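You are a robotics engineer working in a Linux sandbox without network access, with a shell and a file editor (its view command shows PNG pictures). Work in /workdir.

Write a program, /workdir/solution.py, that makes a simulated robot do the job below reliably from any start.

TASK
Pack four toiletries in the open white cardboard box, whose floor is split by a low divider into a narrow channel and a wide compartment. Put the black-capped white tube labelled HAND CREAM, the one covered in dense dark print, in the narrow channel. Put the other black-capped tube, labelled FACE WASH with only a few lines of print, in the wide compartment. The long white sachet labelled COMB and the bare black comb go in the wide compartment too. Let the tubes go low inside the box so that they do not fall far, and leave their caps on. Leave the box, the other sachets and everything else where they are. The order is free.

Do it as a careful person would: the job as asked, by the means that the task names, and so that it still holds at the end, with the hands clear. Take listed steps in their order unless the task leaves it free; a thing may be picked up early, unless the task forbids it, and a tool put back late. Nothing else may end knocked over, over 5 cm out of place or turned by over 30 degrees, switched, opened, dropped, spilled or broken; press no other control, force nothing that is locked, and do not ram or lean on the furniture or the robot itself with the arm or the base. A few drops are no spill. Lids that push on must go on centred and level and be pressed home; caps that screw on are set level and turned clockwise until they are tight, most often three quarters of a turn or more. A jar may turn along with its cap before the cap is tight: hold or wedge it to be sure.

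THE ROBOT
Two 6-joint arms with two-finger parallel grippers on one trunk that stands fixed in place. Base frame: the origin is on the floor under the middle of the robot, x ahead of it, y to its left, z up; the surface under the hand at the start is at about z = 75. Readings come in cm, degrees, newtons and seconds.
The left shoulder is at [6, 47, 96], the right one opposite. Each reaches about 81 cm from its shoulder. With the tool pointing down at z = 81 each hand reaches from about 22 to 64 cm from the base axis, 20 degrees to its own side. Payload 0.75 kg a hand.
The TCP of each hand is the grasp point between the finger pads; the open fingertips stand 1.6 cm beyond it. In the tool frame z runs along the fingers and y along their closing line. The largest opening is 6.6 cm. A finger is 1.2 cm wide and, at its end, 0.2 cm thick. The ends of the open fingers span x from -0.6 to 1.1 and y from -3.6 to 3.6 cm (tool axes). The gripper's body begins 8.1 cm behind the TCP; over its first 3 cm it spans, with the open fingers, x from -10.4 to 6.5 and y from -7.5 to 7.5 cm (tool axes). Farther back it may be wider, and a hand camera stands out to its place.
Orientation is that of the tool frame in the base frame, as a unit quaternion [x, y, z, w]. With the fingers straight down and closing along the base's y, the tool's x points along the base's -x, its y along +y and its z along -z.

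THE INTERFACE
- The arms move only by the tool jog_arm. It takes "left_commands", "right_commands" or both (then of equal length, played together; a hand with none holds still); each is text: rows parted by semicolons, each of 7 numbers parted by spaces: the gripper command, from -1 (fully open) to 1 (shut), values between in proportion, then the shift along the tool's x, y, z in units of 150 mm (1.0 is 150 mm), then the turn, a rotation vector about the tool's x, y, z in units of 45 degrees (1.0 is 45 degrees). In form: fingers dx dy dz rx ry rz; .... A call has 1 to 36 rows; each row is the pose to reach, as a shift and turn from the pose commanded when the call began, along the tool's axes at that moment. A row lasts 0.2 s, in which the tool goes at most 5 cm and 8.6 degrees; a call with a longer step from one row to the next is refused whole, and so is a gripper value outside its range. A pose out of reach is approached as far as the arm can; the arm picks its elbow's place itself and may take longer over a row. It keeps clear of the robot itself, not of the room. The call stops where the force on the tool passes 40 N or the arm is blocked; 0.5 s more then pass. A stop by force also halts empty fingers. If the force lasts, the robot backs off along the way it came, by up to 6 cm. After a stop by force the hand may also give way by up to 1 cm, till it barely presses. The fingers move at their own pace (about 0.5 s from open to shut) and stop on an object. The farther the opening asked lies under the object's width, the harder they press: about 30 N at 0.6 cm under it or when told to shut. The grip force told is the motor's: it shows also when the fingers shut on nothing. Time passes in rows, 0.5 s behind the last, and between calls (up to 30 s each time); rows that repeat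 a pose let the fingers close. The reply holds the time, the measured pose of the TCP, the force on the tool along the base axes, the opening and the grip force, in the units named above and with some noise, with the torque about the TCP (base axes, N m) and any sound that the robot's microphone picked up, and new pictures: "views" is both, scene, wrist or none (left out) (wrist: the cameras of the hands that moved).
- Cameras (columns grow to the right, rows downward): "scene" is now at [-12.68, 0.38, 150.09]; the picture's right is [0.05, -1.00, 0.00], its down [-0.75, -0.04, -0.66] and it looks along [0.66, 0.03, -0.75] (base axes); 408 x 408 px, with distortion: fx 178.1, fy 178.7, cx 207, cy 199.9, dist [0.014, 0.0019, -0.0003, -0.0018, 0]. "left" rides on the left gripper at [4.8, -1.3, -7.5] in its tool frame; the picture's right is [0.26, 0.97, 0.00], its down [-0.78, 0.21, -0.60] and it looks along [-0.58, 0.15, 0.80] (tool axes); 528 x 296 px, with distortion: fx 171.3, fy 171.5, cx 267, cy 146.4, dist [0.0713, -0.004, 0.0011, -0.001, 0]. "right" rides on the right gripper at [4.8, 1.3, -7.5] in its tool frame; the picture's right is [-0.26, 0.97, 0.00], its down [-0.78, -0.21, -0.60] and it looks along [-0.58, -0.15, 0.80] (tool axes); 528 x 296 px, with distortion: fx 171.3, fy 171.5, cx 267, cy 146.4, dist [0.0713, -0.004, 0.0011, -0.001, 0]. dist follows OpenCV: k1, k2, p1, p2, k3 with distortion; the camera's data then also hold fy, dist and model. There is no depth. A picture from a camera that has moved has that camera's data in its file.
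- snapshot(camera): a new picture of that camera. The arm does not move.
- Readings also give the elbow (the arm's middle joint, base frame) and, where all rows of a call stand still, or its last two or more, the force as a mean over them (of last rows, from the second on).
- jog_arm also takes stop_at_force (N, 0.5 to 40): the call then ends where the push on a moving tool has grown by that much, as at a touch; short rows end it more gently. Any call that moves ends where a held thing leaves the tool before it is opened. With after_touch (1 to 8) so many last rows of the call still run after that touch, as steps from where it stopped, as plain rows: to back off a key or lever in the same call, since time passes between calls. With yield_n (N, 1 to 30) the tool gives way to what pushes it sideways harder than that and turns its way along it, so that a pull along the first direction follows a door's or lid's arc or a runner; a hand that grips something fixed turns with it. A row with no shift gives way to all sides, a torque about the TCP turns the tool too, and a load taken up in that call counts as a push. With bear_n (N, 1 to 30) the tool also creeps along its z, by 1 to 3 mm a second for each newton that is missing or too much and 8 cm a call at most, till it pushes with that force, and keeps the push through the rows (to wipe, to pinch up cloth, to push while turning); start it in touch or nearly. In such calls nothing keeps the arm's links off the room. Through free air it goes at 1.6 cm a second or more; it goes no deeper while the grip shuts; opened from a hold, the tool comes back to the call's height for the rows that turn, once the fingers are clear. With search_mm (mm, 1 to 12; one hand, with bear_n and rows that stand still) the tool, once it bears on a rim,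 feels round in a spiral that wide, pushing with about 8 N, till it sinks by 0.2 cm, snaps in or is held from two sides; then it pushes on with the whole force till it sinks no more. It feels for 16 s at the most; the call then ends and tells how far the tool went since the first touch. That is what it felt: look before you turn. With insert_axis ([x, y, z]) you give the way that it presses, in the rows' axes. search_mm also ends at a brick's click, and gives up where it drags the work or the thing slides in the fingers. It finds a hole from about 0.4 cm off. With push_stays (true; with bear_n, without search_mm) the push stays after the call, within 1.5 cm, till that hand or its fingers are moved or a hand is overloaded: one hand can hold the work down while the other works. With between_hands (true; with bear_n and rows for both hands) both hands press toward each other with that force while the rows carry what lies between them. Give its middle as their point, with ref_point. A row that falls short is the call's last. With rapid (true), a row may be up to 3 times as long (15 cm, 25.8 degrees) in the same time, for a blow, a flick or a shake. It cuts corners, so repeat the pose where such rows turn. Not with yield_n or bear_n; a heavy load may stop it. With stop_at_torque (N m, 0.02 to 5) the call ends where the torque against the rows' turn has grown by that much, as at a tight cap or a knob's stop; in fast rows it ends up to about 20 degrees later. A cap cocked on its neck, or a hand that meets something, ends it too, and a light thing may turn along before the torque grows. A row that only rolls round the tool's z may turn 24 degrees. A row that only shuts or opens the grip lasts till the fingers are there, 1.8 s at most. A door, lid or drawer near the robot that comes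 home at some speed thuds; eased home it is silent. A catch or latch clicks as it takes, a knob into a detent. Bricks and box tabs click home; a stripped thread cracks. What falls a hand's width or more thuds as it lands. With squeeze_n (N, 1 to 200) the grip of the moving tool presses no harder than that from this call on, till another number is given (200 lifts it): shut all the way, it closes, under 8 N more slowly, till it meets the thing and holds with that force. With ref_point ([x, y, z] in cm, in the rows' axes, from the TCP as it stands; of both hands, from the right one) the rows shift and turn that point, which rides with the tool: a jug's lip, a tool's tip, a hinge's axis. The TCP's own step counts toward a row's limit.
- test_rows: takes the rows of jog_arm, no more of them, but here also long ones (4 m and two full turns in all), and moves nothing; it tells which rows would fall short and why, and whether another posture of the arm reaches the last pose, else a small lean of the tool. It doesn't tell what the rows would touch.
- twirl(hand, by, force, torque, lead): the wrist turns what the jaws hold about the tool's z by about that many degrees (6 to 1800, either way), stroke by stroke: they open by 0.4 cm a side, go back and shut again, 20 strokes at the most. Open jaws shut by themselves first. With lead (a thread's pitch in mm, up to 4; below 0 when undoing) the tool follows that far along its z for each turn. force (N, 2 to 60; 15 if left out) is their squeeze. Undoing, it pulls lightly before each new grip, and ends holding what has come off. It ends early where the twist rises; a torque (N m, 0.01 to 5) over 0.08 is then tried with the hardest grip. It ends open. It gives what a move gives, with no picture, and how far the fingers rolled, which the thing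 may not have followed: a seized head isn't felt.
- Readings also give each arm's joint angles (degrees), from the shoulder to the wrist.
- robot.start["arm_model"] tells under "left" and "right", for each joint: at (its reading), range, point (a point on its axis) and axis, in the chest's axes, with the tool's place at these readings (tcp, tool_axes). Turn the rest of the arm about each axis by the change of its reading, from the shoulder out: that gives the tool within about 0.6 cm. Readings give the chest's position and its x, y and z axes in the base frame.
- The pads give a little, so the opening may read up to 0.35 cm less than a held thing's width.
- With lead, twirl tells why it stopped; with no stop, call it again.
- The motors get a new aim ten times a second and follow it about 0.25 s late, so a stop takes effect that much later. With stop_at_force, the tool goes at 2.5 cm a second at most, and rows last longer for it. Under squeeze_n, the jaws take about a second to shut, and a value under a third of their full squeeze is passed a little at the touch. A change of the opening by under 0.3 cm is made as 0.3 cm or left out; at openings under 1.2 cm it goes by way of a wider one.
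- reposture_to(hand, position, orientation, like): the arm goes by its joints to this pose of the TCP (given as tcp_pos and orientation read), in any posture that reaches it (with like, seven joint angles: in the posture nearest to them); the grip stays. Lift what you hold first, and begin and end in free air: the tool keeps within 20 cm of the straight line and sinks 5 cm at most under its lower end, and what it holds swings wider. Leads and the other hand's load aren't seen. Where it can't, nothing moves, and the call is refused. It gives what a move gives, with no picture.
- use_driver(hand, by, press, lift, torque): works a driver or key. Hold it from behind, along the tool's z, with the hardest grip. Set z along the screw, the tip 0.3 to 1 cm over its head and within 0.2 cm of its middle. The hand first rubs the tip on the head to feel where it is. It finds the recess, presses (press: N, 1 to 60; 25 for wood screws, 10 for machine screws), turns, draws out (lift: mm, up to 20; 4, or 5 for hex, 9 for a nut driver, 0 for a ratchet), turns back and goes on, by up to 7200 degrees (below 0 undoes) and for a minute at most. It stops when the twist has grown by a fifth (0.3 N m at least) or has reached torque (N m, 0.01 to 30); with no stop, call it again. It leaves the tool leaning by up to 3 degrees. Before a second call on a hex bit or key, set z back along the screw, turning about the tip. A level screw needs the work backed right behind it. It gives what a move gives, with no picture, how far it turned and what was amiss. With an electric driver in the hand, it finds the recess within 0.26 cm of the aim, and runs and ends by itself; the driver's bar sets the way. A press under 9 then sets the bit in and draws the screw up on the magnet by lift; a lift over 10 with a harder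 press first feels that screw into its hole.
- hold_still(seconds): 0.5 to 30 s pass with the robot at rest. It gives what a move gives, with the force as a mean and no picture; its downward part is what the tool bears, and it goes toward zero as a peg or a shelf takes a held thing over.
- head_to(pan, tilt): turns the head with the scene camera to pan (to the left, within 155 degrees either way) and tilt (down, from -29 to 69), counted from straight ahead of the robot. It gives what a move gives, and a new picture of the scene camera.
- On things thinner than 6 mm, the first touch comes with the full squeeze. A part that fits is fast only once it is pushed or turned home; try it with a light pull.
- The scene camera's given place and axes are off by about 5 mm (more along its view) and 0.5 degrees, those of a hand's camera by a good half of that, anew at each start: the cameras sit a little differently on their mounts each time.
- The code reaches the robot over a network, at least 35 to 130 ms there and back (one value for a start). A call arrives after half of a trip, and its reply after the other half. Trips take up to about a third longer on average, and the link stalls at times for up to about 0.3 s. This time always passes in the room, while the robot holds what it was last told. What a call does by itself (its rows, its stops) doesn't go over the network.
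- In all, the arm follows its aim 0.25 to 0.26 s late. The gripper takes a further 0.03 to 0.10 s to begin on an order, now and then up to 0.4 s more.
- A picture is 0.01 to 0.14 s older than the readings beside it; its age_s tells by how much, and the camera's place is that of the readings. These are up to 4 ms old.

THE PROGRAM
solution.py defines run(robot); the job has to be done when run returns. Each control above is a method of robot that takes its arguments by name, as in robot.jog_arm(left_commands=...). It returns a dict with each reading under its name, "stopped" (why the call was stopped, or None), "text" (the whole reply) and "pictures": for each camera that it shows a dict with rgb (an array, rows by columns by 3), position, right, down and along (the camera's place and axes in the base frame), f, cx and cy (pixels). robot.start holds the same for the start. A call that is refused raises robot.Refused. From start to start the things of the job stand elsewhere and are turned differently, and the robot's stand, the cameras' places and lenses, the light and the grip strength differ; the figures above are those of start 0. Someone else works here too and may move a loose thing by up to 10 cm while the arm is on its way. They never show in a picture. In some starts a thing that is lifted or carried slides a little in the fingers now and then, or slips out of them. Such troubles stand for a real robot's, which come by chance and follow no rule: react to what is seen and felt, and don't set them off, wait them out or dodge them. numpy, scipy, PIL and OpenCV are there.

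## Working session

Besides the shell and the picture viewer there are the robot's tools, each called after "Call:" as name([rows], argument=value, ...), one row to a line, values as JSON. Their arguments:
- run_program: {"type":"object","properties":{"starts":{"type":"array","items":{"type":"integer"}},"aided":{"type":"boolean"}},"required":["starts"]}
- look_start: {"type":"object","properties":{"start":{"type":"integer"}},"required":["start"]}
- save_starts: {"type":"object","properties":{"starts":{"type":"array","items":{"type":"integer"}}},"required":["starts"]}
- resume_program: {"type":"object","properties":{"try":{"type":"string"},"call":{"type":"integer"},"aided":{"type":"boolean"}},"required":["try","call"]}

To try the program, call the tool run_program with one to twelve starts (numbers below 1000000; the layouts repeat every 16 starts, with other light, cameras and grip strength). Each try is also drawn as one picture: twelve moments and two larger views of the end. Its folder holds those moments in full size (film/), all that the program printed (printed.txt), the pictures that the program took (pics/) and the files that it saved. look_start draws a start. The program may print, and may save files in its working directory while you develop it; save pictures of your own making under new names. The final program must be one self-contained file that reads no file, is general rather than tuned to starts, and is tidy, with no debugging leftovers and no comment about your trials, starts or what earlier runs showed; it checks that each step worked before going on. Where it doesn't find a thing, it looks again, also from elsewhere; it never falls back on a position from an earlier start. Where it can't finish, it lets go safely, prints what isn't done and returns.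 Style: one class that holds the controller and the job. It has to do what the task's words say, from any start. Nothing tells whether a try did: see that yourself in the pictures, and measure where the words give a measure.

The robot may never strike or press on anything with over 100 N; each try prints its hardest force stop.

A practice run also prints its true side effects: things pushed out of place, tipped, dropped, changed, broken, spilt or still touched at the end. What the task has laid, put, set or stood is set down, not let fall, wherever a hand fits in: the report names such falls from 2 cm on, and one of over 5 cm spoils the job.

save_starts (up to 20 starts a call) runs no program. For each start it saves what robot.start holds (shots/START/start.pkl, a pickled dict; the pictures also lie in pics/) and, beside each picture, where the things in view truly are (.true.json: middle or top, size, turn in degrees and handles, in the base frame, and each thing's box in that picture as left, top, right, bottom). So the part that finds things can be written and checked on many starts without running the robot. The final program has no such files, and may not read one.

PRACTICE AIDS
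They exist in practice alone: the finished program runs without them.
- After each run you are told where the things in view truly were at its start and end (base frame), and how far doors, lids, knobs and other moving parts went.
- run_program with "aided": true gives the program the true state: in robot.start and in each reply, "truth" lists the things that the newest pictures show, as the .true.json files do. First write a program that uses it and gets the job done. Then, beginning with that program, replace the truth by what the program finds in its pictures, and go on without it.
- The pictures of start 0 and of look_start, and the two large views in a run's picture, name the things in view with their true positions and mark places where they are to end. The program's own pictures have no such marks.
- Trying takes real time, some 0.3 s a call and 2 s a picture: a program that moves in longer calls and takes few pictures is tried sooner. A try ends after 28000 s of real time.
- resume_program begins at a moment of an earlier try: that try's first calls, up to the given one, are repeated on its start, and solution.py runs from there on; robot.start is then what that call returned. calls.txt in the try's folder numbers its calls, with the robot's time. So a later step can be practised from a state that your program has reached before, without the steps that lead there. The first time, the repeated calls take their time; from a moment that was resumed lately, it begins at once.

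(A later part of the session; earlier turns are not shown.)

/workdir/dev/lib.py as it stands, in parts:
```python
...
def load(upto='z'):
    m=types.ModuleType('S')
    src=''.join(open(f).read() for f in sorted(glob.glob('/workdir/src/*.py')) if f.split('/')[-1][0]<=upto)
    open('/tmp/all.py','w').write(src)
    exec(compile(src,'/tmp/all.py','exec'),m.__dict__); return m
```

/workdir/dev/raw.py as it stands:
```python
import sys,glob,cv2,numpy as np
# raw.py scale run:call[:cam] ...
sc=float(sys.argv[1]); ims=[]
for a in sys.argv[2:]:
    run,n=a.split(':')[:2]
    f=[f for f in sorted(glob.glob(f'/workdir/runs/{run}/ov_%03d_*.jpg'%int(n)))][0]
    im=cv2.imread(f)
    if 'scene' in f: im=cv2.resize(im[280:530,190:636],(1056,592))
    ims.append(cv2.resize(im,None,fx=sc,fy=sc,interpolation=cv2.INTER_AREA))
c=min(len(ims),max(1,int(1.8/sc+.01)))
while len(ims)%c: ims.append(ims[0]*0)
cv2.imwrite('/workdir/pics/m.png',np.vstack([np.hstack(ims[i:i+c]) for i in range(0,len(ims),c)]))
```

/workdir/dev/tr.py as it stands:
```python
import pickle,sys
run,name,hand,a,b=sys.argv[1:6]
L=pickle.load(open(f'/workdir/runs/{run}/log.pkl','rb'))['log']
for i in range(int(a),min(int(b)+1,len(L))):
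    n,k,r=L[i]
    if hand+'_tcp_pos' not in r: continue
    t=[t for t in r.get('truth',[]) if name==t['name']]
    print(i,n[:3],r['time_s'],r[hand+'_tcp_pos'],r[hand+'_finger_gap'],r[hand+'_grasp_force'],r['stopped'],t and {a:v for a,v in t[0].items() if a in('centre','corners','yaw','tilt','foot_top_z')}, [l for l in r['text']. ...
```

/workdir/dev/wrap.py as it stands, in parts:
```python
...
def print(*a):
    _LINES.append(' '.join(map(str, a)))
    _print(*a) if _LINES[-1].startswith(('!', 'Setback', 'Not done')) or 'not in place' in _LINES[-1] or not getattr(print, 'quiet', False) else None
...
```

Call:
run_program(starts=[32,34,35,36,37,38,39,40,41,42,43,44], aided=true)

```text
start 32: the program ran to its end; ended at 216 s after 111 calls; force stops 0; side effects: none; picture: runs/021_start32/film.png
truly, at the start (base frame, cm): hand cream tube middle [27.0, 20.0, 75.9], turned -90.0 degrees; narrow box compartment top [56.7, 14.9, 75.3], turned -93.0 degrees; face wash tube middle [37.0, 9.1, 75.9], turned -92.0 degrees; wide box compartment top [56.1, 1.8, 75.3], turned -93.0 degrees; comb sachet middle [32.0, -2.0, 75.5], turned 0.0 degrees; comb middle [36.9, -24.6, 75.2], turned -7.0 degrees; tube cap middle [21.8, 20.0, 76.3], turned -90.0 degrees; tube cap middle [42.2, 8.9, 76.3], turned -92.0 degrees; white box middle [56.3, 5.0, 82.5], turned -93.0 degrees
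truly, at the end (base frame, cm): hand cream tube middle [53.2, 15.1, 76.3], turned -93.0 degrees; narrow box compartment top [56.7, 14.9, 75.3], turned -93.0 degrees; face wash tube middle [58.5, 2.4, 76.8], turned -144.0 degrees; wide box compartment top [56.1, 1.8, 75.3], turned -93.0 degrees; comb sachet middle [57.1, 5.9, 75.7]; comb middle [56.0, 3.7, 76.0], turned -88.0 degrees

start 34: the program ran to its end; ended at 232 s after 118 calls; force stops 0; side effects: none; picture: runs/021_start34/film.png
truly, at the start (base frame, cm): hand cream tube middle [32.0, 25.0, 75.9], turned -90.0 degrees; face wash tube middle [42.0, 14.1, 75.9], turned -92.0 degrees; comb sachet middle [37.0, 3.0, 75.5], turned 0.0 degrees; comb middle [49.1, -19.7, 75.2], turned 71.0 degrees; tube cap middle [26.8, 25.0, 76.3], turned -90.0 degrees; tube cap middle [47.2, 13.9, 76.3], turned -92.0 degrees
truly, at the end (base frame, cm): hand cream tube middle [58.0, 20.0, 76.3], turned -91.0 degrees; narrow box compartment top [61.7, 19.9, 75.3], turned -93.0 degrees; face wash tube middle [60.8, 5.3, 76.4], turned -127.0 degrees; comb sachet middle [61.7, 10.5, 75.7]; comb middle [61.4, 11.9, 76.4], turned -96.0 degrees

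start 35: the program ran to its end; ended at 222 s after 106 calls; force stops 0; side effects: none; picture: runs/021_start35/film.png
truly, at the start (base frame, cm): hand cream tube middle [32.0, 15.0, 75.9], turned -90.0 degrees; face wash tube middle [42.0, 4.1, 75.9], turned -92.0 degrees; wide box compartment top [61.1, -3.2, 75.3], turned -93.0 degrees; comb sachet middle [37.0, -7.0, 75.5], turned 0.0 degrees; comb middle [44.4, -28.0, 75.2], turned -113.0 degrees; tube cap middle [26.8, 15.0, 76.3], turned -90.0 degrees; tube cap middle [47.2, 3.9, 76.3], turned -92.0 degrees
truly, at the end (base frame, cm): hand cream tube middle [57.7, 10.1, 76.3], turned -88.0 degrees; face wash tube middle [58.2, 2.0, 76.4], turned 86.0 degrees; wide box compartment top [61.0, -3.3, 75.3], turned -93.0 degrees; comb sachet middle [61.5, -2.9, 75.7]; comb middle [60.6, -0.3, 76.1], turned -81.0 degrees

start 36: the program ran to its end; ended at 257 s after 131 calls; force stops 0; side effects: none; picture: runs/021_start36/film.png
truly, at the start (base frame, cm): hand cream tube middle [27.0, 25.0, 75.9], turned -90.0 degrees; narrow box compartment top [56.7, 19.9, 75.3], turned -93.0 degrees; face wash tube middle [37.0, 14.1, 75.9], turned -92.0 degrees; comb sachet middle [32.0, 3.0, 75.5], turned 0.0 degrees; comb middle [31.6, -20.7, 75.2], turned 70.0 degrees; tube cap middle [42.2, 13.9, 76.3], turned -92.0 degrees; tube cap middle [21.8, 25.0, 76.3], turned -90.0 degrees; white box middle [56.2, 10.0, 82.5], turned -93.0 degrees; thick USB cable middle [67.0, 31.6, 75.9]
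truly, at the end (base frame, cm): hand cream tube middle [54.1, 19.7, 76.3], turned -90.0 degrees; narrow box compartment top [56.8, 19.8, 75.3], turned -93.0 degrees; face wash tube middle [55.2, 6.0, 76.3], turned -119.0 degrees; comb sachet middle [56.8, 10.9, 75.8]; comb middle [56.1, 1.3, 75.6], turned -94.0 degrees; tube cap middle [49.0, 19.6, 76.7], turned -90.0 degrees
Setback: the face wash is not where it was.

start 37: the program ran to its end; ended at 246 s after 124 calls; force stops 0; side effects: none; picture: runs/021_start37/film.png
truly, at the start (base frame, cm): hand cream tube middle [32.0, 20.0, 75.9], turned -90.0 degrees; face wash tube middle [42.0, 9.1, 75.9], turned -92.0 degrees; comb sachet middle [37.0, -2.0, 75.5], turned 0.0 degrees; comb middle [38.7, -24.7, 75.2], turned -54.0 degrees; tube cap middle [26.8, 20.0, 76.3], turned -90.0 degrees; tube cap middle [47.2, 8.9, 76.3], turned -92.0 degrees; white box middle [61.3, 5.0, 82.5], turned -93.0 degrees
truly, at the end (base frame, cm): hand cream tube middle [58.0, 15.1, 76.3], turned -91.0 degrees; narrow box compartment top [61.7, 14.9, 75.3], turned -93.0 degrees; face wash tube middle [58.3, 2.2, 76.5], turned 116.0 degrees; comb sachet middle [61.9, 5.7, 75.8]; comb middle [60.9, 6.9, 76.5], turned -89.0 degrees

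start 38: the program ran to its end; ended at 292 s after 138 calls; force stops 0; side effects: none; picture: runs/021_start38/film.png
truly, at the start (base frame, cm): hand cream tube middle [27.0, 10.0, 75.9], turned -90.0 degrees; face wash tube middle [37.0, -0.9, 75.9], turned -92.0 degrees; comb sachet middle [32.0, -12.0, 75.5], turned 0.0 degrees; comb middle [41.4, -27.5, 75.2], turned 108.0 degrees; tube cap middle [21.8, 10.0, 76.3], turned -90.0 degrees; tube cap middle [42.2, -1.1, 76.3], turned -92.0 degrees; white box middle [56.2, -5.0, 82.5], turned -93.0 degrees
truly, at the end (base frame, cm): hand cream tube middle [54.4, 4.9, 76.3], turned -88.0 degrees; face wash tube middle [56.6, -9.5, 76.5], turned -44.0 degrees; comb sachet middle [53.2, -8.9, 75.7]; comb middle [56.8, -2.8, 75.6], turned 88.0 degrees
Setback: the sachet is not where it was laid.
Setback: the face wash is not where it was.

start 39: the program ran to its end; ended at 222 s after 105 calls; force stops 0; side effects: none; picture: runs/021_start39/film.png
truly, at the start (base frame, cm): hand cream tube middle [27.0, 20.0, 75.9], turned -90.0 degrees; narrow box compartment top [56.7, 14.9, 75.3], turned -93.0 degrees; face wash tube middle [37.0, 9.1, 75.9], turned -92.0 degrees; wide box compartment top [56.1, 1.8, 75.3], turned -93.0 degrees; comb sachet middle [32.0, -2.0, 75.5], turned 0.0 degrees; comb middle [37.0, -18.8, 75.2], turned 59.0 degrees; tube cap middle [21.8, 20.0, 76.3], turned -90.0 degrees; tube cap middle [42.2, 8.9, 76.3], turned -92.0 degrees; white box middle [56.3, 5.0, 82.5], turned -93.0 degrees
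truly, at the end (base frame, cm): hand cream tube middle [53.3, 14.9, 76.3], turned -87.0 degrees; narrow box compartment top [56.8, 14.7, 75.3], turned -93.0 degrees; face wash tube middle [58.2, 1.6, 76.8], turned -166.0 degrees; wide box compartment top [56.2, 1.6, 75.3], turned -93.0 degrees; comb sachet middle [57.6, 5.5, 75.7]; comb middle [56.3, 3.6, 76.1], turned -87.0 degrees

start 40: the program ran to its end; ended at 249 s after 124 calls; force stops 1, the hardest at 45 N; side effects: none; picture: runs/021_start40/film.png
truly, at the start (base frame, cm): hand cream tube middle [27.0, 25.0, 75.9], turned -90.0 degrees; face wash tube middle [37.0, 14.1, 75.9], turned -92.0 degrees; wide box compartment top [56.1, 6.8, 75.3], turned -93.0 degrees; comb sachet middle [32.0, 3.0, 75.5], turned 0.0 degrees; comb middle [43.9, -14.4, 75.2], turned -109.0 degrees; tube cap middle [42.2, 13.9, 76.3], turned -92.0 degrees; tube cap middle [21.8, 25.0, 76.3], turned -90.0 degrees; white box middle [56.2, 10.0, 82.5], turned -93.0 degrees; thick USB cable middle [67.0, 31.6, 75.9]
truly, at the end (base frame, cm): hand cream tube middle [54.4, 20.3, 76.3], turned -86.0 degrees; narrow box compartment top [56.7, 20.1, 75.3], turned -93.0 degrees; face wash tube middle [56.1, 6.1, 76.3], turned -114.0 degrees; comb sachet middle [56.1, 11.6, 75.8]; comb middle [56.1, 1.6, 75.6], turned -93.0 degrees; tube cap middle [49.3, 19.9, 76.7], turned -86.0 degrees

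start 41: the program ran to its end; ended at 226 s after 109 calls; force stops 0; side effects: none; picture: runs/021_start41/film.png
truly, at the start (base frame, cm): hand cream tube middle [27.0, 15.0, 75.9], turned -90.0 degrees; face wash tube middle [37.0, 4.1, 75.9], turned -92.0 degrees; comb sachet middle [32.0, -7.0, 75.5], turned 0.0 degrees; comb middle [39.1, -29.4, 75.2], turned 29.0 degrees; tube cap middle [21.8, 15.0, 76.3], turned -90.0 degrees; tube cap middle [42.2, 3.9, 76.3], turned -92.0 degrees; white box middle [56.2, 0.0, 82.5], turned -93.0 degrees
truly, at the end (base frame, cm): hand cream tube middle [52.4, 10.1, 76.3], turned -93.0 degrees; narrow box compartment top [56.7, 9.8, 75.3], turned -93.0 degrees; face wash tube middle [56.8, -1.7, 76.4], turned -51.0 degrees; wide box compartment top [56.1, -3.3, 75.3], turned -93.0 degrees; comb sachet middle [56.1, -7.3, 75.8]; comb middle [56.2, 1.8, 75.6], turned -88.0 degrees

start 42: the program ran to its end; ended at 224 s after 108 calls; force stops 0; side effects: none; picture: runs/021_start42/film.png
truly, at the start (base frame, cm): hand cream tube middle [27.0, 15.0, 75.9], turned -90.0 degrees; face wash tube middle [37.0, 4.1, 75.9], turned -92.0 degrees; comb sachet middle [32.0, -7.0, 75.5], turned 0.0 degrees; comb middle [31.1, -26.8, 75.2], turned -40.0 degrees; tube cap middle [21.8, 15.0, 76.3], turned -90.0 degrees; tube cap middle [42.2, 3.9, 76.3], turned -92.0 degrees; white box middle [56.2, 0.0, 82.5], turned -93.0 degrees
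truly, at the end (base frame, cm): hand cream tube middle [54.8, 10.4, 76.3], turned -93.0 degrees; narrow box compartment top [56.7, 9.9, 75.3], turned -93.0 degrees; face wash tube middle [56.5, -3.0, 76.9], turned -20.0 degrees; comb sachet middle [56.3, -7.2, 75.8]; comb middle [56.3, 0.6, 75.6], turned -92.0 degrees

start 43: the program ran to its end; ended at 233 s after 117 calls; force stops 0; side effects: none; picture: runs/021_start43/film.png
truly, at the start (base frame, cm): hand cream tube middle [27.0, 25.0, 75.9], turned -90.0 degrees; narrow box compartment top [56.7, 19.9, 75.3], turned -93.0 degrees; face wash tube middle [37.0, 14.1, 75.9], turned -92.0 degrees; wide box compartment top [56.1, 6.8, 75.3], turned -93.0 degrees; comb sachet middle [32.0, 3.0, 75.5], turned 0.0 degrees; comb middle [38.7, -4.0, 75.2], turned 7.0 degrees; tube cap middle [42.2, 13.9, 76.3], turned -92.0 degrees; tube cap middle [21.8, 25.0, 76.3], turned -90.0 degrees; white box middle [56.3, 10.0, 82.5], turned -93.0 degrees; thick USB cable middle [67.0, 31.6, 75.9]
truly, at the end (base frame, cm): hand cream tube middle [53.7, 20.6, 76.3], turned -95.0 degrees; narrow box compartment top [56.7, 20.1, 75.3], turned -93.0 degrees; face wash tube middle [56.1, 6.0, 76.3], turned -116.0 degrees; comb sachet middle [56.4, 11.0, 75.8]; comb middle [56.5, 1.6, 75.6], turned -94.0 degrees; tube cap middle [48.6, 21.1, 76.7], turned -95.0 degrees

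start 44: the program ran to its end; ended at 260 s after 129 calls; force stops 0; side effects: none; picture: runs/021_start44/film.png
truly, at the start (base frame, cm): hand cream tube middle [37.0, 30.0, 75.9], turned -90.0 degrees; face wash tube middle [47.0, 19.1, 75.9], turned -92.0 degrees; comb sachet middle [42.0, 8.0, 75.5], turned 0.0 degrees; comb middle [45.3, -14.4, 75.2], turned 170.0 degrees; tube cap middle [31.8, 30.0, 76.3], turned -90.0 degrees; tube cap middle [52.2, 18.9, 76.3], turned -92.0 degrees
truly, at the end (base frame, cm): hand cream tube middle [63.5, 24.7, 76.3], turned -89.0 degrees; narrow box compartment top [66.7, 24.9, 75.3], turned -93.0 degrees; face wash tube middle [64.3, 14.2, 76.7], turned 95.0 degrees; comb sachet middle [67.6, 16.1, 75.7]; comb middle [66.7, 16.3, 76.3], turned -92.0 degrees
```

```bash
cd /workdir; for s in 36 38; do echo == $s; grep -B9 -A7 "^Setback" runs/021_start$s/notes.txt | cut -c1-160; done; grep -H unseen runs/021_*/notes.txt | cut -c6-; cat > dev/last.py <<'E'
import sys,glob,cv2,numpy as np
ims=[]
for run in sorted(glob.glob(f'/workdir/runs/{sys.argv[1]}_start*')):
    f=[f for f in sorted(glob.glob(run+'/pics/*.png')) if 'scene' not in f][-1]
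    im=cv2.imread(f); im=(255*(im/255.)**.7).astype(np.uint8)[:,40:-40]
    cv2.putText(im,run.split('start')[1],(8,285),0,.8,(0,255,255),2); ims.append(im)
while len(ims)%4: ims.append(ims[0]*0)
cv2.imwrite('/workdir/pics/m.png',np.vstack([np.hstack(ims[i:i+4]) for i in range(0,len(ims),4)]))
E
python3 dev/last.py 021
```

```text
== 36
  [99] fit left box sup 0.66 n 78 at [56.24  9.26 82.5 ] -3.2 moved 0.09 0.1 err [-0.06 -0.54  0.  ] tilt 0 
  [99] fit left comb sup 0.97 n 74 at [56.21  0.8  75.56] -3.7 moved 0.21 1.0 err [ 0.11 -0.5  -0.04] tilt 0 
  [101] fit left box sup 0.85 n 53 at [56.3   9.27 82.5 ] -3.3 moved 0.27 0.3 err [-0.   -0.53 -0.  ] tilt 0 
  [101] fit left face wash sup 0.71 n 99 at [37.11 13.79 75.9 ] 177.1 moved 0.41 0.9 err [ 0.11 -0.31  0.  ] tilt 86 
  [101] fit left face wash sup 0.55 n 86 at [36.54 13.88 75.91] -8.3 moved 0.87 6.4 err [-0.46 -0.22  0.01] tilt 86 
face wash left 0.18 [-0.9 28.8  1. ] [ -0.7  -4.1 148.4  -1.    2.7   0. ]
  [103] fit left face wash sup 0.70 n 54 at [37.   13.84 75.9 ] 176.8 moved 0.16 0.3 err [-0.   -0.26  0.  ] tilt 86 
  [104] settle 1 calls, goal [37.7 13.8 80.8] miss [ 0.08 -0.18  0.01 -0.08 -0.28 -0.19] F [2.7, -2.0, 5.7] gap 5.41 0.1
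  [105] fit left face wash sup 0.59 n 71 at [36.9  13.77 75.91] 176.7 moved 0.19 0.2 err [-0.1  -0.33  0.01] tilt 86 
Setback: the face wash is not where it was.
  [107] fit left box sup 0.67 n 42 at [56.32  9.27 82.5 ] -3.3 moved 0.17 0.2 err [ 0.02 -0.53  0.  ] tilt 0 
  [107] fit left face wash sup 0.70 n 99 at [37.1  13.74 75.91] 177.5 moved 0.15 0.7 err [ 0.1  -0.36  0.01] tilt 86 
  [107] fit left face wash sup 0.44 n 99 at [37.61 13.74 75.9 ] -6.5 moved 0.64 3.3 err [ 0.61 -0.36 -0.  ] tilt 86 
face wash left 0.29 [-1.  29.7  1. ] [  0.4  -3.5 135.1  -1.1  -5.6   0. ]
  [109] fit left face wash sup 0.71 n 56 at [36.93 13.8  75.91] 176.9 moved 0.24 0.7 err [-0.07 -0.3   0.01] tilt 86 
  [110] settle 1 calls, goal [37.7 13.8 80.8] miss [-0.04 -0.12  0.01 -0.09  0.15 -0.25] F [1.1, -3.7, 6.4] gap 5.41 0.0
  [111] fit left face wash sup 0.70 n 71 at [36.79 13.77 75.92] 177.0 moved 0.23 0.2 err [-0.21 -0.33  0.02] tilt 86 
== 38
  [67] settle 1 calls, goal [ 53.9 -13.4  92.1] miss [-0.07 -0.07  1.7   0.35 -0.47 -0.05] F [-18.2, -13.7, -2.2] gap 0.18 24.9
  [69] fit right box sup 0.85 n 39 at [56.46 -5.78 82.5 ] -3.6 moved 0.07 0.2 err [ 0.26 -0.68 -0.  ] tilt 0 
sachet cost 0.3 [-0.9 -6.5 -0.   0.3 -0.1  0.1]
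  [71] settle 2 calls, goal [ 55.1 -12.2  78.6] miss [ 0.1  -0.01 -0.13 -0.12 -0.08 -0.02] F [-18.4, -16.2, 3.7] gap 0.18 24.4
down [ 0.19  0.22  0.36  0.64 -0.57  0.11]
  [75] fit right box sup 0.73 n 79 at [56.43 -5.79 82.5 ] -3.5 moved 0.19 0.3 err [ 0.23 -0.69 -0.  ] tilt 0 
  [75] fit right sachet sup 0.46 n 82 at [ 54.43 -13.28  75.58] -4.3 moved 1.43 4.2 err [ 1.03 -3.98 -0.42] tilt None 
  [77] fit right box sup 0.70 n 199 at [56.45 -5.79 82.5 ] -3.5 moved 0.05 0.1 err [ 0.25 -0.69 -0.  ] tilt 0 
  [77] fit right sachet sup 0.50 n 137 at [ 53.95 -13.21  75.57] -4.4 moved 1.71 4.7 err [ 0.55 -4.11 -0.23] tilt None 
Setback: the sachet is not where it was laid.
  [79] fit right box sup 0.72 n 239 at [56.44 -5.82 82.5 ] -3.5 moved 0.04 0.3 err [ 0.24 -0.72 -0.  ] tilt 0 
  [79] fit right sachet sup 0.54 n 138 at [ 53.6  -13.21  75.64] -3.9 moved 1.98 2.3 err [ 0.2  -4.11 -0.16] tilt None 
  [81] fit right box sup 0.75 n 72 at [56.49 -5.76 82.5 ] -3.3 moved 0.21 0.1 err [ 0.29 -0.66 -0.  ] tilt 0 
  [81] fit right comb sup 0.73 n 124 at [ 41.4  -27.99  75.2 ] 16.5 moved 1.24 3.6 err [ 0.   -0.49 -0.  ] tilt 0 
  [81] fit right comb sup 0.52 n 124 at [ 41.34 -27.76  75.2 ] 13.9 moved 1.00 6.1 err [-0.06 -0.26 -0.  ] tilt 0 
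  [81] fit right comb sup 0.90 n 124 at [ 41.41 -27.92  75.2 ] -162.5 moved 1.19 2.5 err [ 0.01 -0.42  0.  ] tilt 0 
  [81] fit right comb sup 0.41 n 124 at [ 41.16 -28.08  75.21] -164.0 moved 1.27 4.0 err [-0.24 -0.58  0.01] tilt 0 
--
  [98] settle 2 calls, goal [55.3 -4.1 79.1] miss [ 0.15  0.02 -0.57  0.34 -0.15 -0.01] F [-0.6, 0.4, 4.4] gap 2.52 18.6
down [ 0.13 -0.02  0.06  0.24 -0.33 -0.16]
  [102] fit right box sup 0.83 n 87 at [56.41 -5.77 82.5 ] -3.1 moved 0.06 0.3 err [ 0.31 -0.57 -0.  ] tilt 0 
  [102] fit right comb sup 0.97 n 98 at [57.34 -3.45 75.53] 176.5 moved 0.34 0.7 err [ 0.54 -0.55 -0.07] tilt 0 
  [105] fit left box sup 0.92 n 24 at [56.43 -5.8  82.5 ] -3.2 moved 0.08 0.4 err [ 0.33 -0.6  -0.  ] tilt 0 
  [105] fit left face wash sup 0.78 n 99 at [37.26 -1.4  75.89] 176.5 moved 0.25 0.7 err [ 0.26 -0.5  -0.01] tilt 86 
  [105] fit left face wash sup 0.38 n 99 at [37.63 -1.46 75.9 ] -0.8 moved 0.19 2.1 err [ 0.63 -0.56 -0.  ] tilt 86 
face wash right -0.01 [ 0.1 28.4  1. ] [  1.   -1.7 199.   -2.1  -0.8   0. ]
  [108] fit right face wash sup 0.54 n 61 at [37.17 -1.44 75.9 ] 176.4 moved 0.13 0.1 err [ 0.17 -0.54 -0.  ] tilt 86 
Setback: the face wash is not where it was.
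  [111] fit left box sup 0.83 n 23 at [56.47 -5.81 82.5 ] -3.3 moved 0.06 0.2 err [ 0.37 -0.61  0.  ] tilt 0 
  [111] fit left face wash sup 0.75 n 99 at [37.28 -1.4  75.89] 176.8 moved 0.04 0.5 err [ 0.28 -0.5  -0.01] tilt 86 
  [111] fit left face wash sup 0.44 n 99 at [37.8  -1.52 75.89] -1.3 moved 0.61 2.3 err [ 0.8  -0.62 -0.01] tilt 86 
face wash right 0.19 [ 1.2 21.2  1. ] [  1.5  -4.3 223.4  -4.7  10.8   0. ]
  [114] fit right face wash sup 0.64 n 75 at [37.16 -1.42 75.9 ] 177.0 moved 0.18 0.2 err [ 0.16 -0.52 -0.  ] tilt 86 
  [115] settle 1 calls, goal [35.9 -1.3 80.8] miss [-0.12  0.06  0.01 -0.15  0.33  0.07] F [1.8, 3.3, 5.2] gap 5.4 0.1
  [116] fit right face wash sup 0.67 n 99 at [37.51 -1.43 75.9 ] 176.7 moved 0.36 0.4 err [ 0.51 -0.53 -0.  ] tilt 86 
021_start32/notes.txt:unseen []
021_start34/notes.txt:unseen ['face wash']
021_start35/notes.txt:unseen ['hand cream', 'face wash']
021_start36/notes.txt:unseen ['sachet']
021_start37/notes.txt:unseen ['sachet']
021_start38/notes.txt:unseen ['hand cream']
021_start39/notes.txt:unseen []
021_start40/notes.txt:unseen []
021_start41/notes.txt:unseen []
021_start42/notes.txt:unseen []
021_start43/notes.txt:unseen []
021_start44/notes.txt:unseen ['sachet']
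```

View /workdir/pics/m.png

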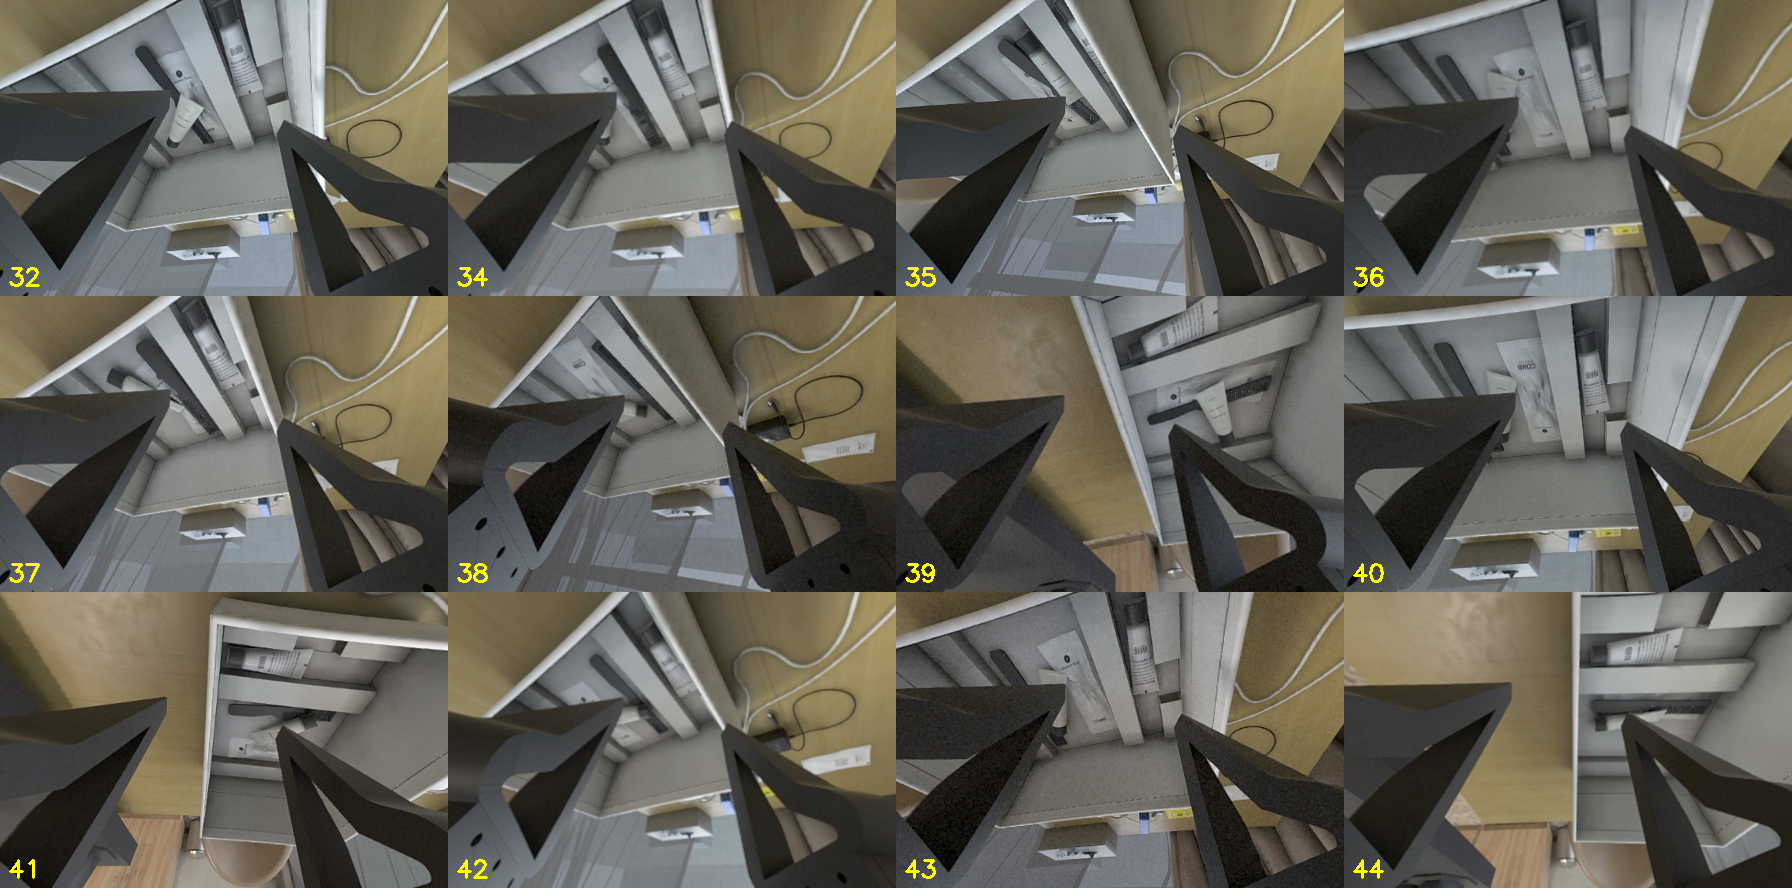

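```bash
cd /workdir; python3 dev/raw.py 0.6 021_start38:{108,75,79} 021_start36:{105,101,103}; python3 dev/tr.py 021_start38 'comb sachet' right 62 75 | cut -c1-260
```

```text
62 jog 134.0 [32.1, -12.61, 76.85] 0.18 24.9 None {'centre': [31.7, -11.7, 75.6], 'corners': [[34.5, -19.1, 75.4], [34.0, -4.0, 75.4], [28.6, -4.3, 75.1], [28.9, -19.1, 75.4]]} []
63 jog 135.8 [32.33, -12.48, 83.14] 0.18 24.5 None {'centre': [32.2, -11.6, 81.3], 'corners': [[35.1, -4.3, 80.6], [30.1, -4.3, 79.0], [29.5, -19.0, 80.1], [34.8, -19.0, 80.6]]} []
64 jog 136.6 [32.33, -12.48, 83.14] 0.18 25.0 None {'centre': [32.2, -11.6, 81.3], 'corners': [[34.8, -19.0, 80.6], [34.9, -4.1, 80.7], [30.0, -4.3, 79.1], [29.5, -19.0, 80.1]]} []
65 jog 142.1 [52.97, -13.21, 93.85] 0.18 25.3 None {'centre': [53.5, -13.5, 91.9], 'corners': [[61.1, -12.8, 89.7], [46.4, -10.2, 90.5], [46.3, -15.4, 90.8], [59.8, -17.7, 91.2]]} []
66 jog 142.9 [53.0, -13.19, 93.85] 0.18 25.0 None {'centre': [53.5, -13.5, 91.8], 'corners': [[61.0, -13.1, 89.2], [46.4, -10.2, 90.6], [46.3, -15.4, 91.0], [59.6, -17.9, 90.9]]} []
67 jog 144.5 [53.47, -12.99, 93.65] 0.18 24.9 None {'centre': [54.0, -13.3, 91.7], 'corners': [[61.6, -12.6, 89.4], [46.8, -10.1, 90.4], [46.9, -15.4, 90.8], [60.3, -17.5, 90.8]]} []
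68 jog 146.7 [54.71, -12.12, 83.48] 0.18 25.1 None {'centre': [55.2, -12.2, 81.5], 'corners': [[62.7, -11.2, 78.9], [47.8, -9.4, 80.3], [48.1, -14.6, 80.8], [61.8, -16.1, 80.4]]} []
69 jog 147.5 [54.71, -12.13, 83.44] 0.18 24.9 None {'centre': [55.2, -12.2, 81.4], 'corners': [[62.6, -10.8, 78.7], [47.7, -9.6, 80.4], [48.2, -14.8, 80.8], [62.0, -15.8, 80.2]]} []
70 jog 149.5 [54.77, -12.0, 78.31] 0.18 24.5 None {'centre': [55.4, -11.9, 76.7], 'corners': [[63.1, -9.9, 75.7], [47.7, -9.6, 75.9], [48.3, -14.8, 76.2], [62.5, -15.2, 75.9]]} []
71 jog 150.6 [54.84, -11.79, 78.29] 0.18 24.4 None {'centre': [55.4, -11.6, 76.7], 'corners': [[62.9, -14.2, 76.1], [63.0, -8.9, 75.7], [47.6, -9.5, 75.8], [48.5, -14.7, 75.9]]} []
72 jog 152.0 [54.92, -11.56, 77.28] 0.18 25.1 None {'centre': [55.5, -11.2, 76.0], 'corners': [[63.1, -13.7, 75.8], [63.0, -8.2, 75.6], [47.6, -9.1, 75.8], [48.5, -14.6, 75.5]]} []
73 jog 153.2 [54.98, -11.62, 77.23] 3.15 0.1 None {'centre': [55.4, -10.9, 75.8], 'corners': [[63.4, -13.4, 75.6], [63.2, -7.9, 75.5], [47.5, -8.0, 75.5], [47.6, -13.8, 75.5]]} []
74 jog 155.4 [54.22, -12.0, 86.49] 3.18 0.0 None {'centre': [53.9, -10.6, 83.9], 'corners': [[61.8, -9.7, 81.5], [47.8, -6.9, 88.3], [45.8, -10.6, 84.6], [59.3, -13.3, 78.2]]} []
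75 jog 156.2 [54.22, -12.0, 86.51] 3.18 0.1 None {'centre': [53.4, -9.3, 76.0], 'corners': [[61.7, -7.9, 75.7], [46.1, -5.1, 75.5], [45.1, -10.8, 75.5], [60.7, -13.2, 76.7]]} []
```

View /workdir/pics/m.png

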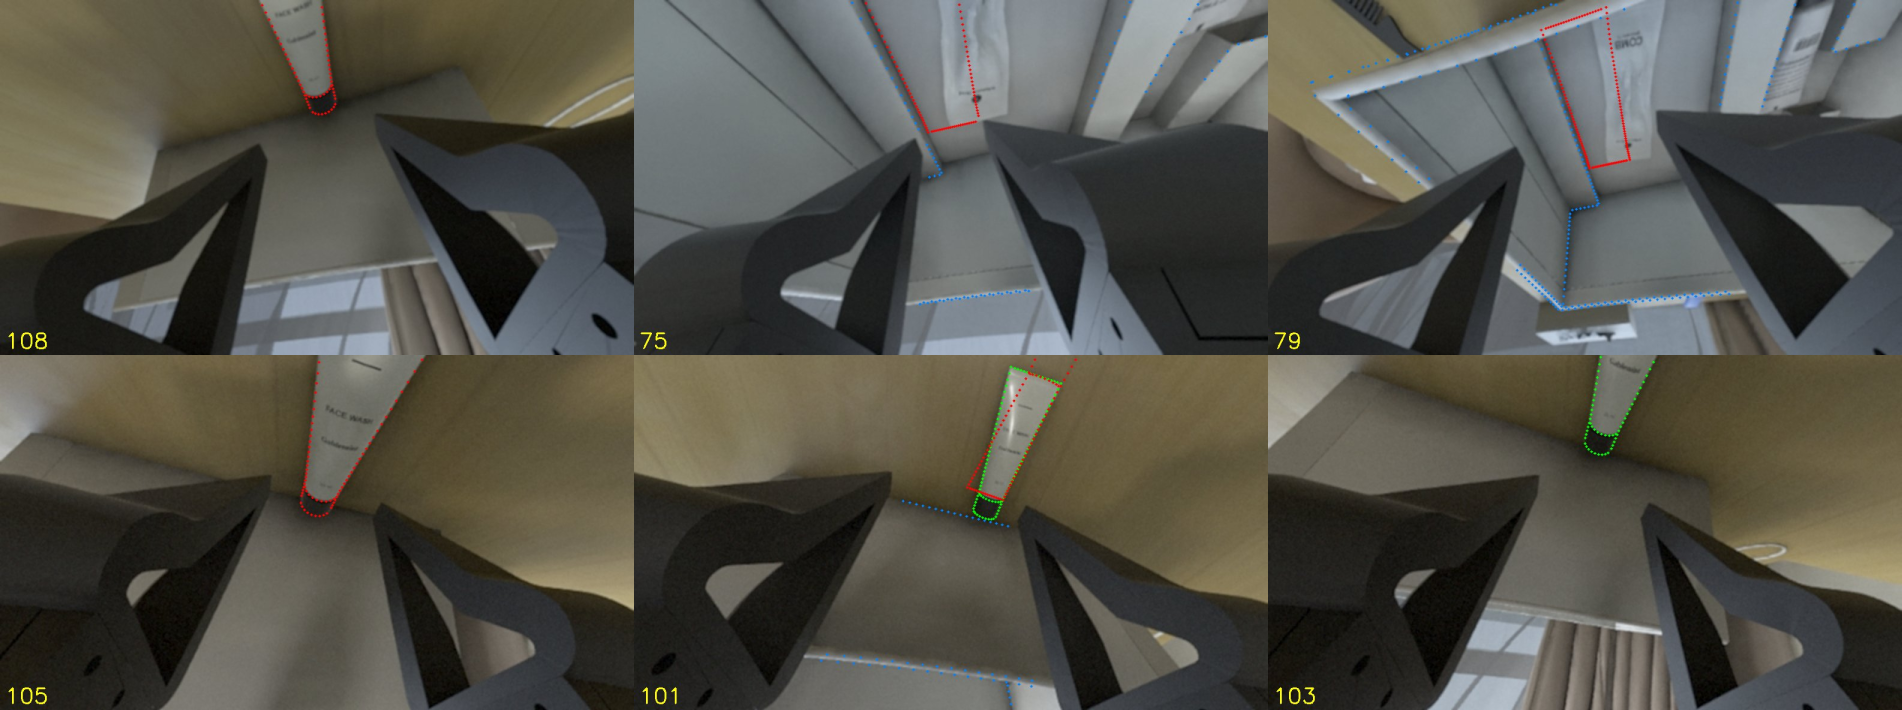

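```bash
cd /workdir; python3 - <<'E'
import cv2,numpy as np,glob
ims=[]
for f,(x,y) in (('runs/021_start38/ov_108_right.jpg',(520,110)),('runs/021_start36/ov_105_left.jpg',(560,170)),('runs/021_start36/ov_101_left.jpg',(620,150))):
    im=cv2.imread(f)[max(0,y-140):max(0,y-140)+280,x-130:x+130]; ims.append(cv2.resize(im,None,fx=2.2,fy=2.2,interpolation=cv2.INTER_CUBIC))
top=np.hstack(ims)
f=sorted(glob.glob('runs/021_start38/pics/*scene.png'))[1]
a=cv2.imread(f)[110:240,120:300]; a=cv2.resize(a,None,fx=4.7,fy=4.7,interpolation=cv2.INTER_CUBIC)
f=[f for f in sorted(glob.glob('runs/021_start42/pics/*left.png'))][1]
b=cv2.imread(f); b=cv2.resize(b,None,fx=1.64,fy=1.64,interpolation=cv2.INTER_CUBIC)
bot=np.zeros((a.shape[0],top.shape[1],3),np.uint8); bot[:,:a.shape[1]]=a; bot[:b.shape[0],a.shape[1]:a.shape[1]+b.shape[1]]=b
bot=(255*(bot/255.)**.7).astype(np.uint8)
cv2.imwrite('pics/m.png',np.vstack([top,bot]))
E
grep -h "sightings scene sachet" runs/021*/notes.txt | cut -c1-150; python3 - <<'E'
import pickle,glob,collections,numpy as np
D=collections.defaultdict(set)
for f in glob.glob('/workdir/runs/021_start4[0-2]/log.pkl'):
    L=pickle.load(open(f,'rb'))['log']
    box=[t for l in L for t in l[2].get('truth',[]) if t['name']=='white box'][0]['centre']
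    for l in L[:15]:
        for t in l[2].get('truth',[]):
            if 'centre' in t: D[t['name']].add(tuple(np.round(np.subtract(t['centre'],box)).astype(int).tolist()))
for k,v in D.items(): print(k,list(v)[:3])
E
```

```text
sightings scene sachet [[0.98, 32.2, -1.71, 90.0], [0.56, 31.9, -5.61, 90.0], [0.53, 33.1, 3.09, 75.0]]
sightings scene sachet [[0.97, 37.0, 2.64, 90.0], [0.54, 37.0, -1.26, 90.0], [0.51, 37.9, 7.14, 255.0]]
sightings scene sachet [[0.98, 36.4, -7.54, 90.0], [0.52, 37.3, -3.04, 75.0], [0.41, 37.0, 9.26, 115.0]]
sightings scene sachet [[0.99, 32.2, 3.41, 90.0], [0.55, 32.2, -0.19, 270.0], [0.49, 33.1, 8.21, 255.0]]
sightings scene sachet [[0.35, 65.8, 42.65, 135.0], [0.31, 61.9, 42.05, 160.0], [0.28, 63.1, 31.25, 25.0]]
sightings scene sachet [[0.97, 37.0, -1.63, 90.0], [0.58, 37.0, -5.53, 90.0], [0.52, 37.9, 2.87, 255.0]]
sightings scene sachet [[0.33, 70.6, 38.97, 140.0], [0.31, 67.0, 37.77, 335.0], [0.27, 24.1, 14.97, 90.0]]
sightings scene sachet [[0.98, 31.3, -10.98, 90.0], [0.56, 31.3, -14.88, 90.0], [0.5, 32.2, -6.48, 255.0]]
sightings scene sachet [[0.98, 31.6, -1.12, 90.0], [0.64, 31.6, -5.02, 90.0], [0.53, 32.8, 3.38, 75.0]]
sightings scene sachet [[0.98, 32.8, 2.94, 90.0], [0.58, 32.8, -0.66, 90.0], [0.49, 33.7, 8.04, 260.0]]
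sightings scene sachet [[0.98, 32.2, -6.47, 90.0], [0.56, 32.5, -10.07, 90.0], [0.53, 33.4, -1.67, 75.0]]
sightings scene sachet [[0.98, 32.5, -8.01, 90.0], [0.55, 33.4, -3.21, 75.0], [0.42, 40.6, 2.19, 345.0]]
sightings scene sachet [[0.98, 32.2, 2.58, 90.0], [0.59, 32.5, -1.02, 90.0], [0.5, 33.4, 7.38, 75.0]]
sightings scene sachet [[0.98, 42.1, 8.36, 90.0], [0.54, 42.7, 13.46, 80.0], [0.4, 42.4, 25.46, 120.0]]
sightings scene sachet [[0.37, 74.5, 48.76, 135.0], [0.35, 71.5, 48.16, 160.0], [0.27, 76.0, 43.96, 285.0]]
hand cream tube [(-29, 15, -7)]
face wash tube [(-19, 4, -7)]
comb sachet [(-24, -7, -7)]
comb [(-12, -24, -7), (-25, -27, -7), (-17, -29, -7)]
tube cap [(-14, 4, -6), (-34, 15, -6)]
white box [(0, 0, 0)]
thick USB cable [(11, 22, -7)]
battery charger plug [(18, 20, -7)]
battery charger [(23, 17, -6)]
battery charger cord [(21, 25, -6)]
bluish dental kit sachet [(26, -1, -4)]
plain dental kit sachet [(32, 8, -5)]
long crested dental kit sachet [(33, 15, -4)]
thick USB cable USB-A plug [(22, 16, -4)]
toner bottle [(23, 9, -6)]
battery pack [(26, 1, -6)]
cotton bud sachet [(22, -13, -6)]
```

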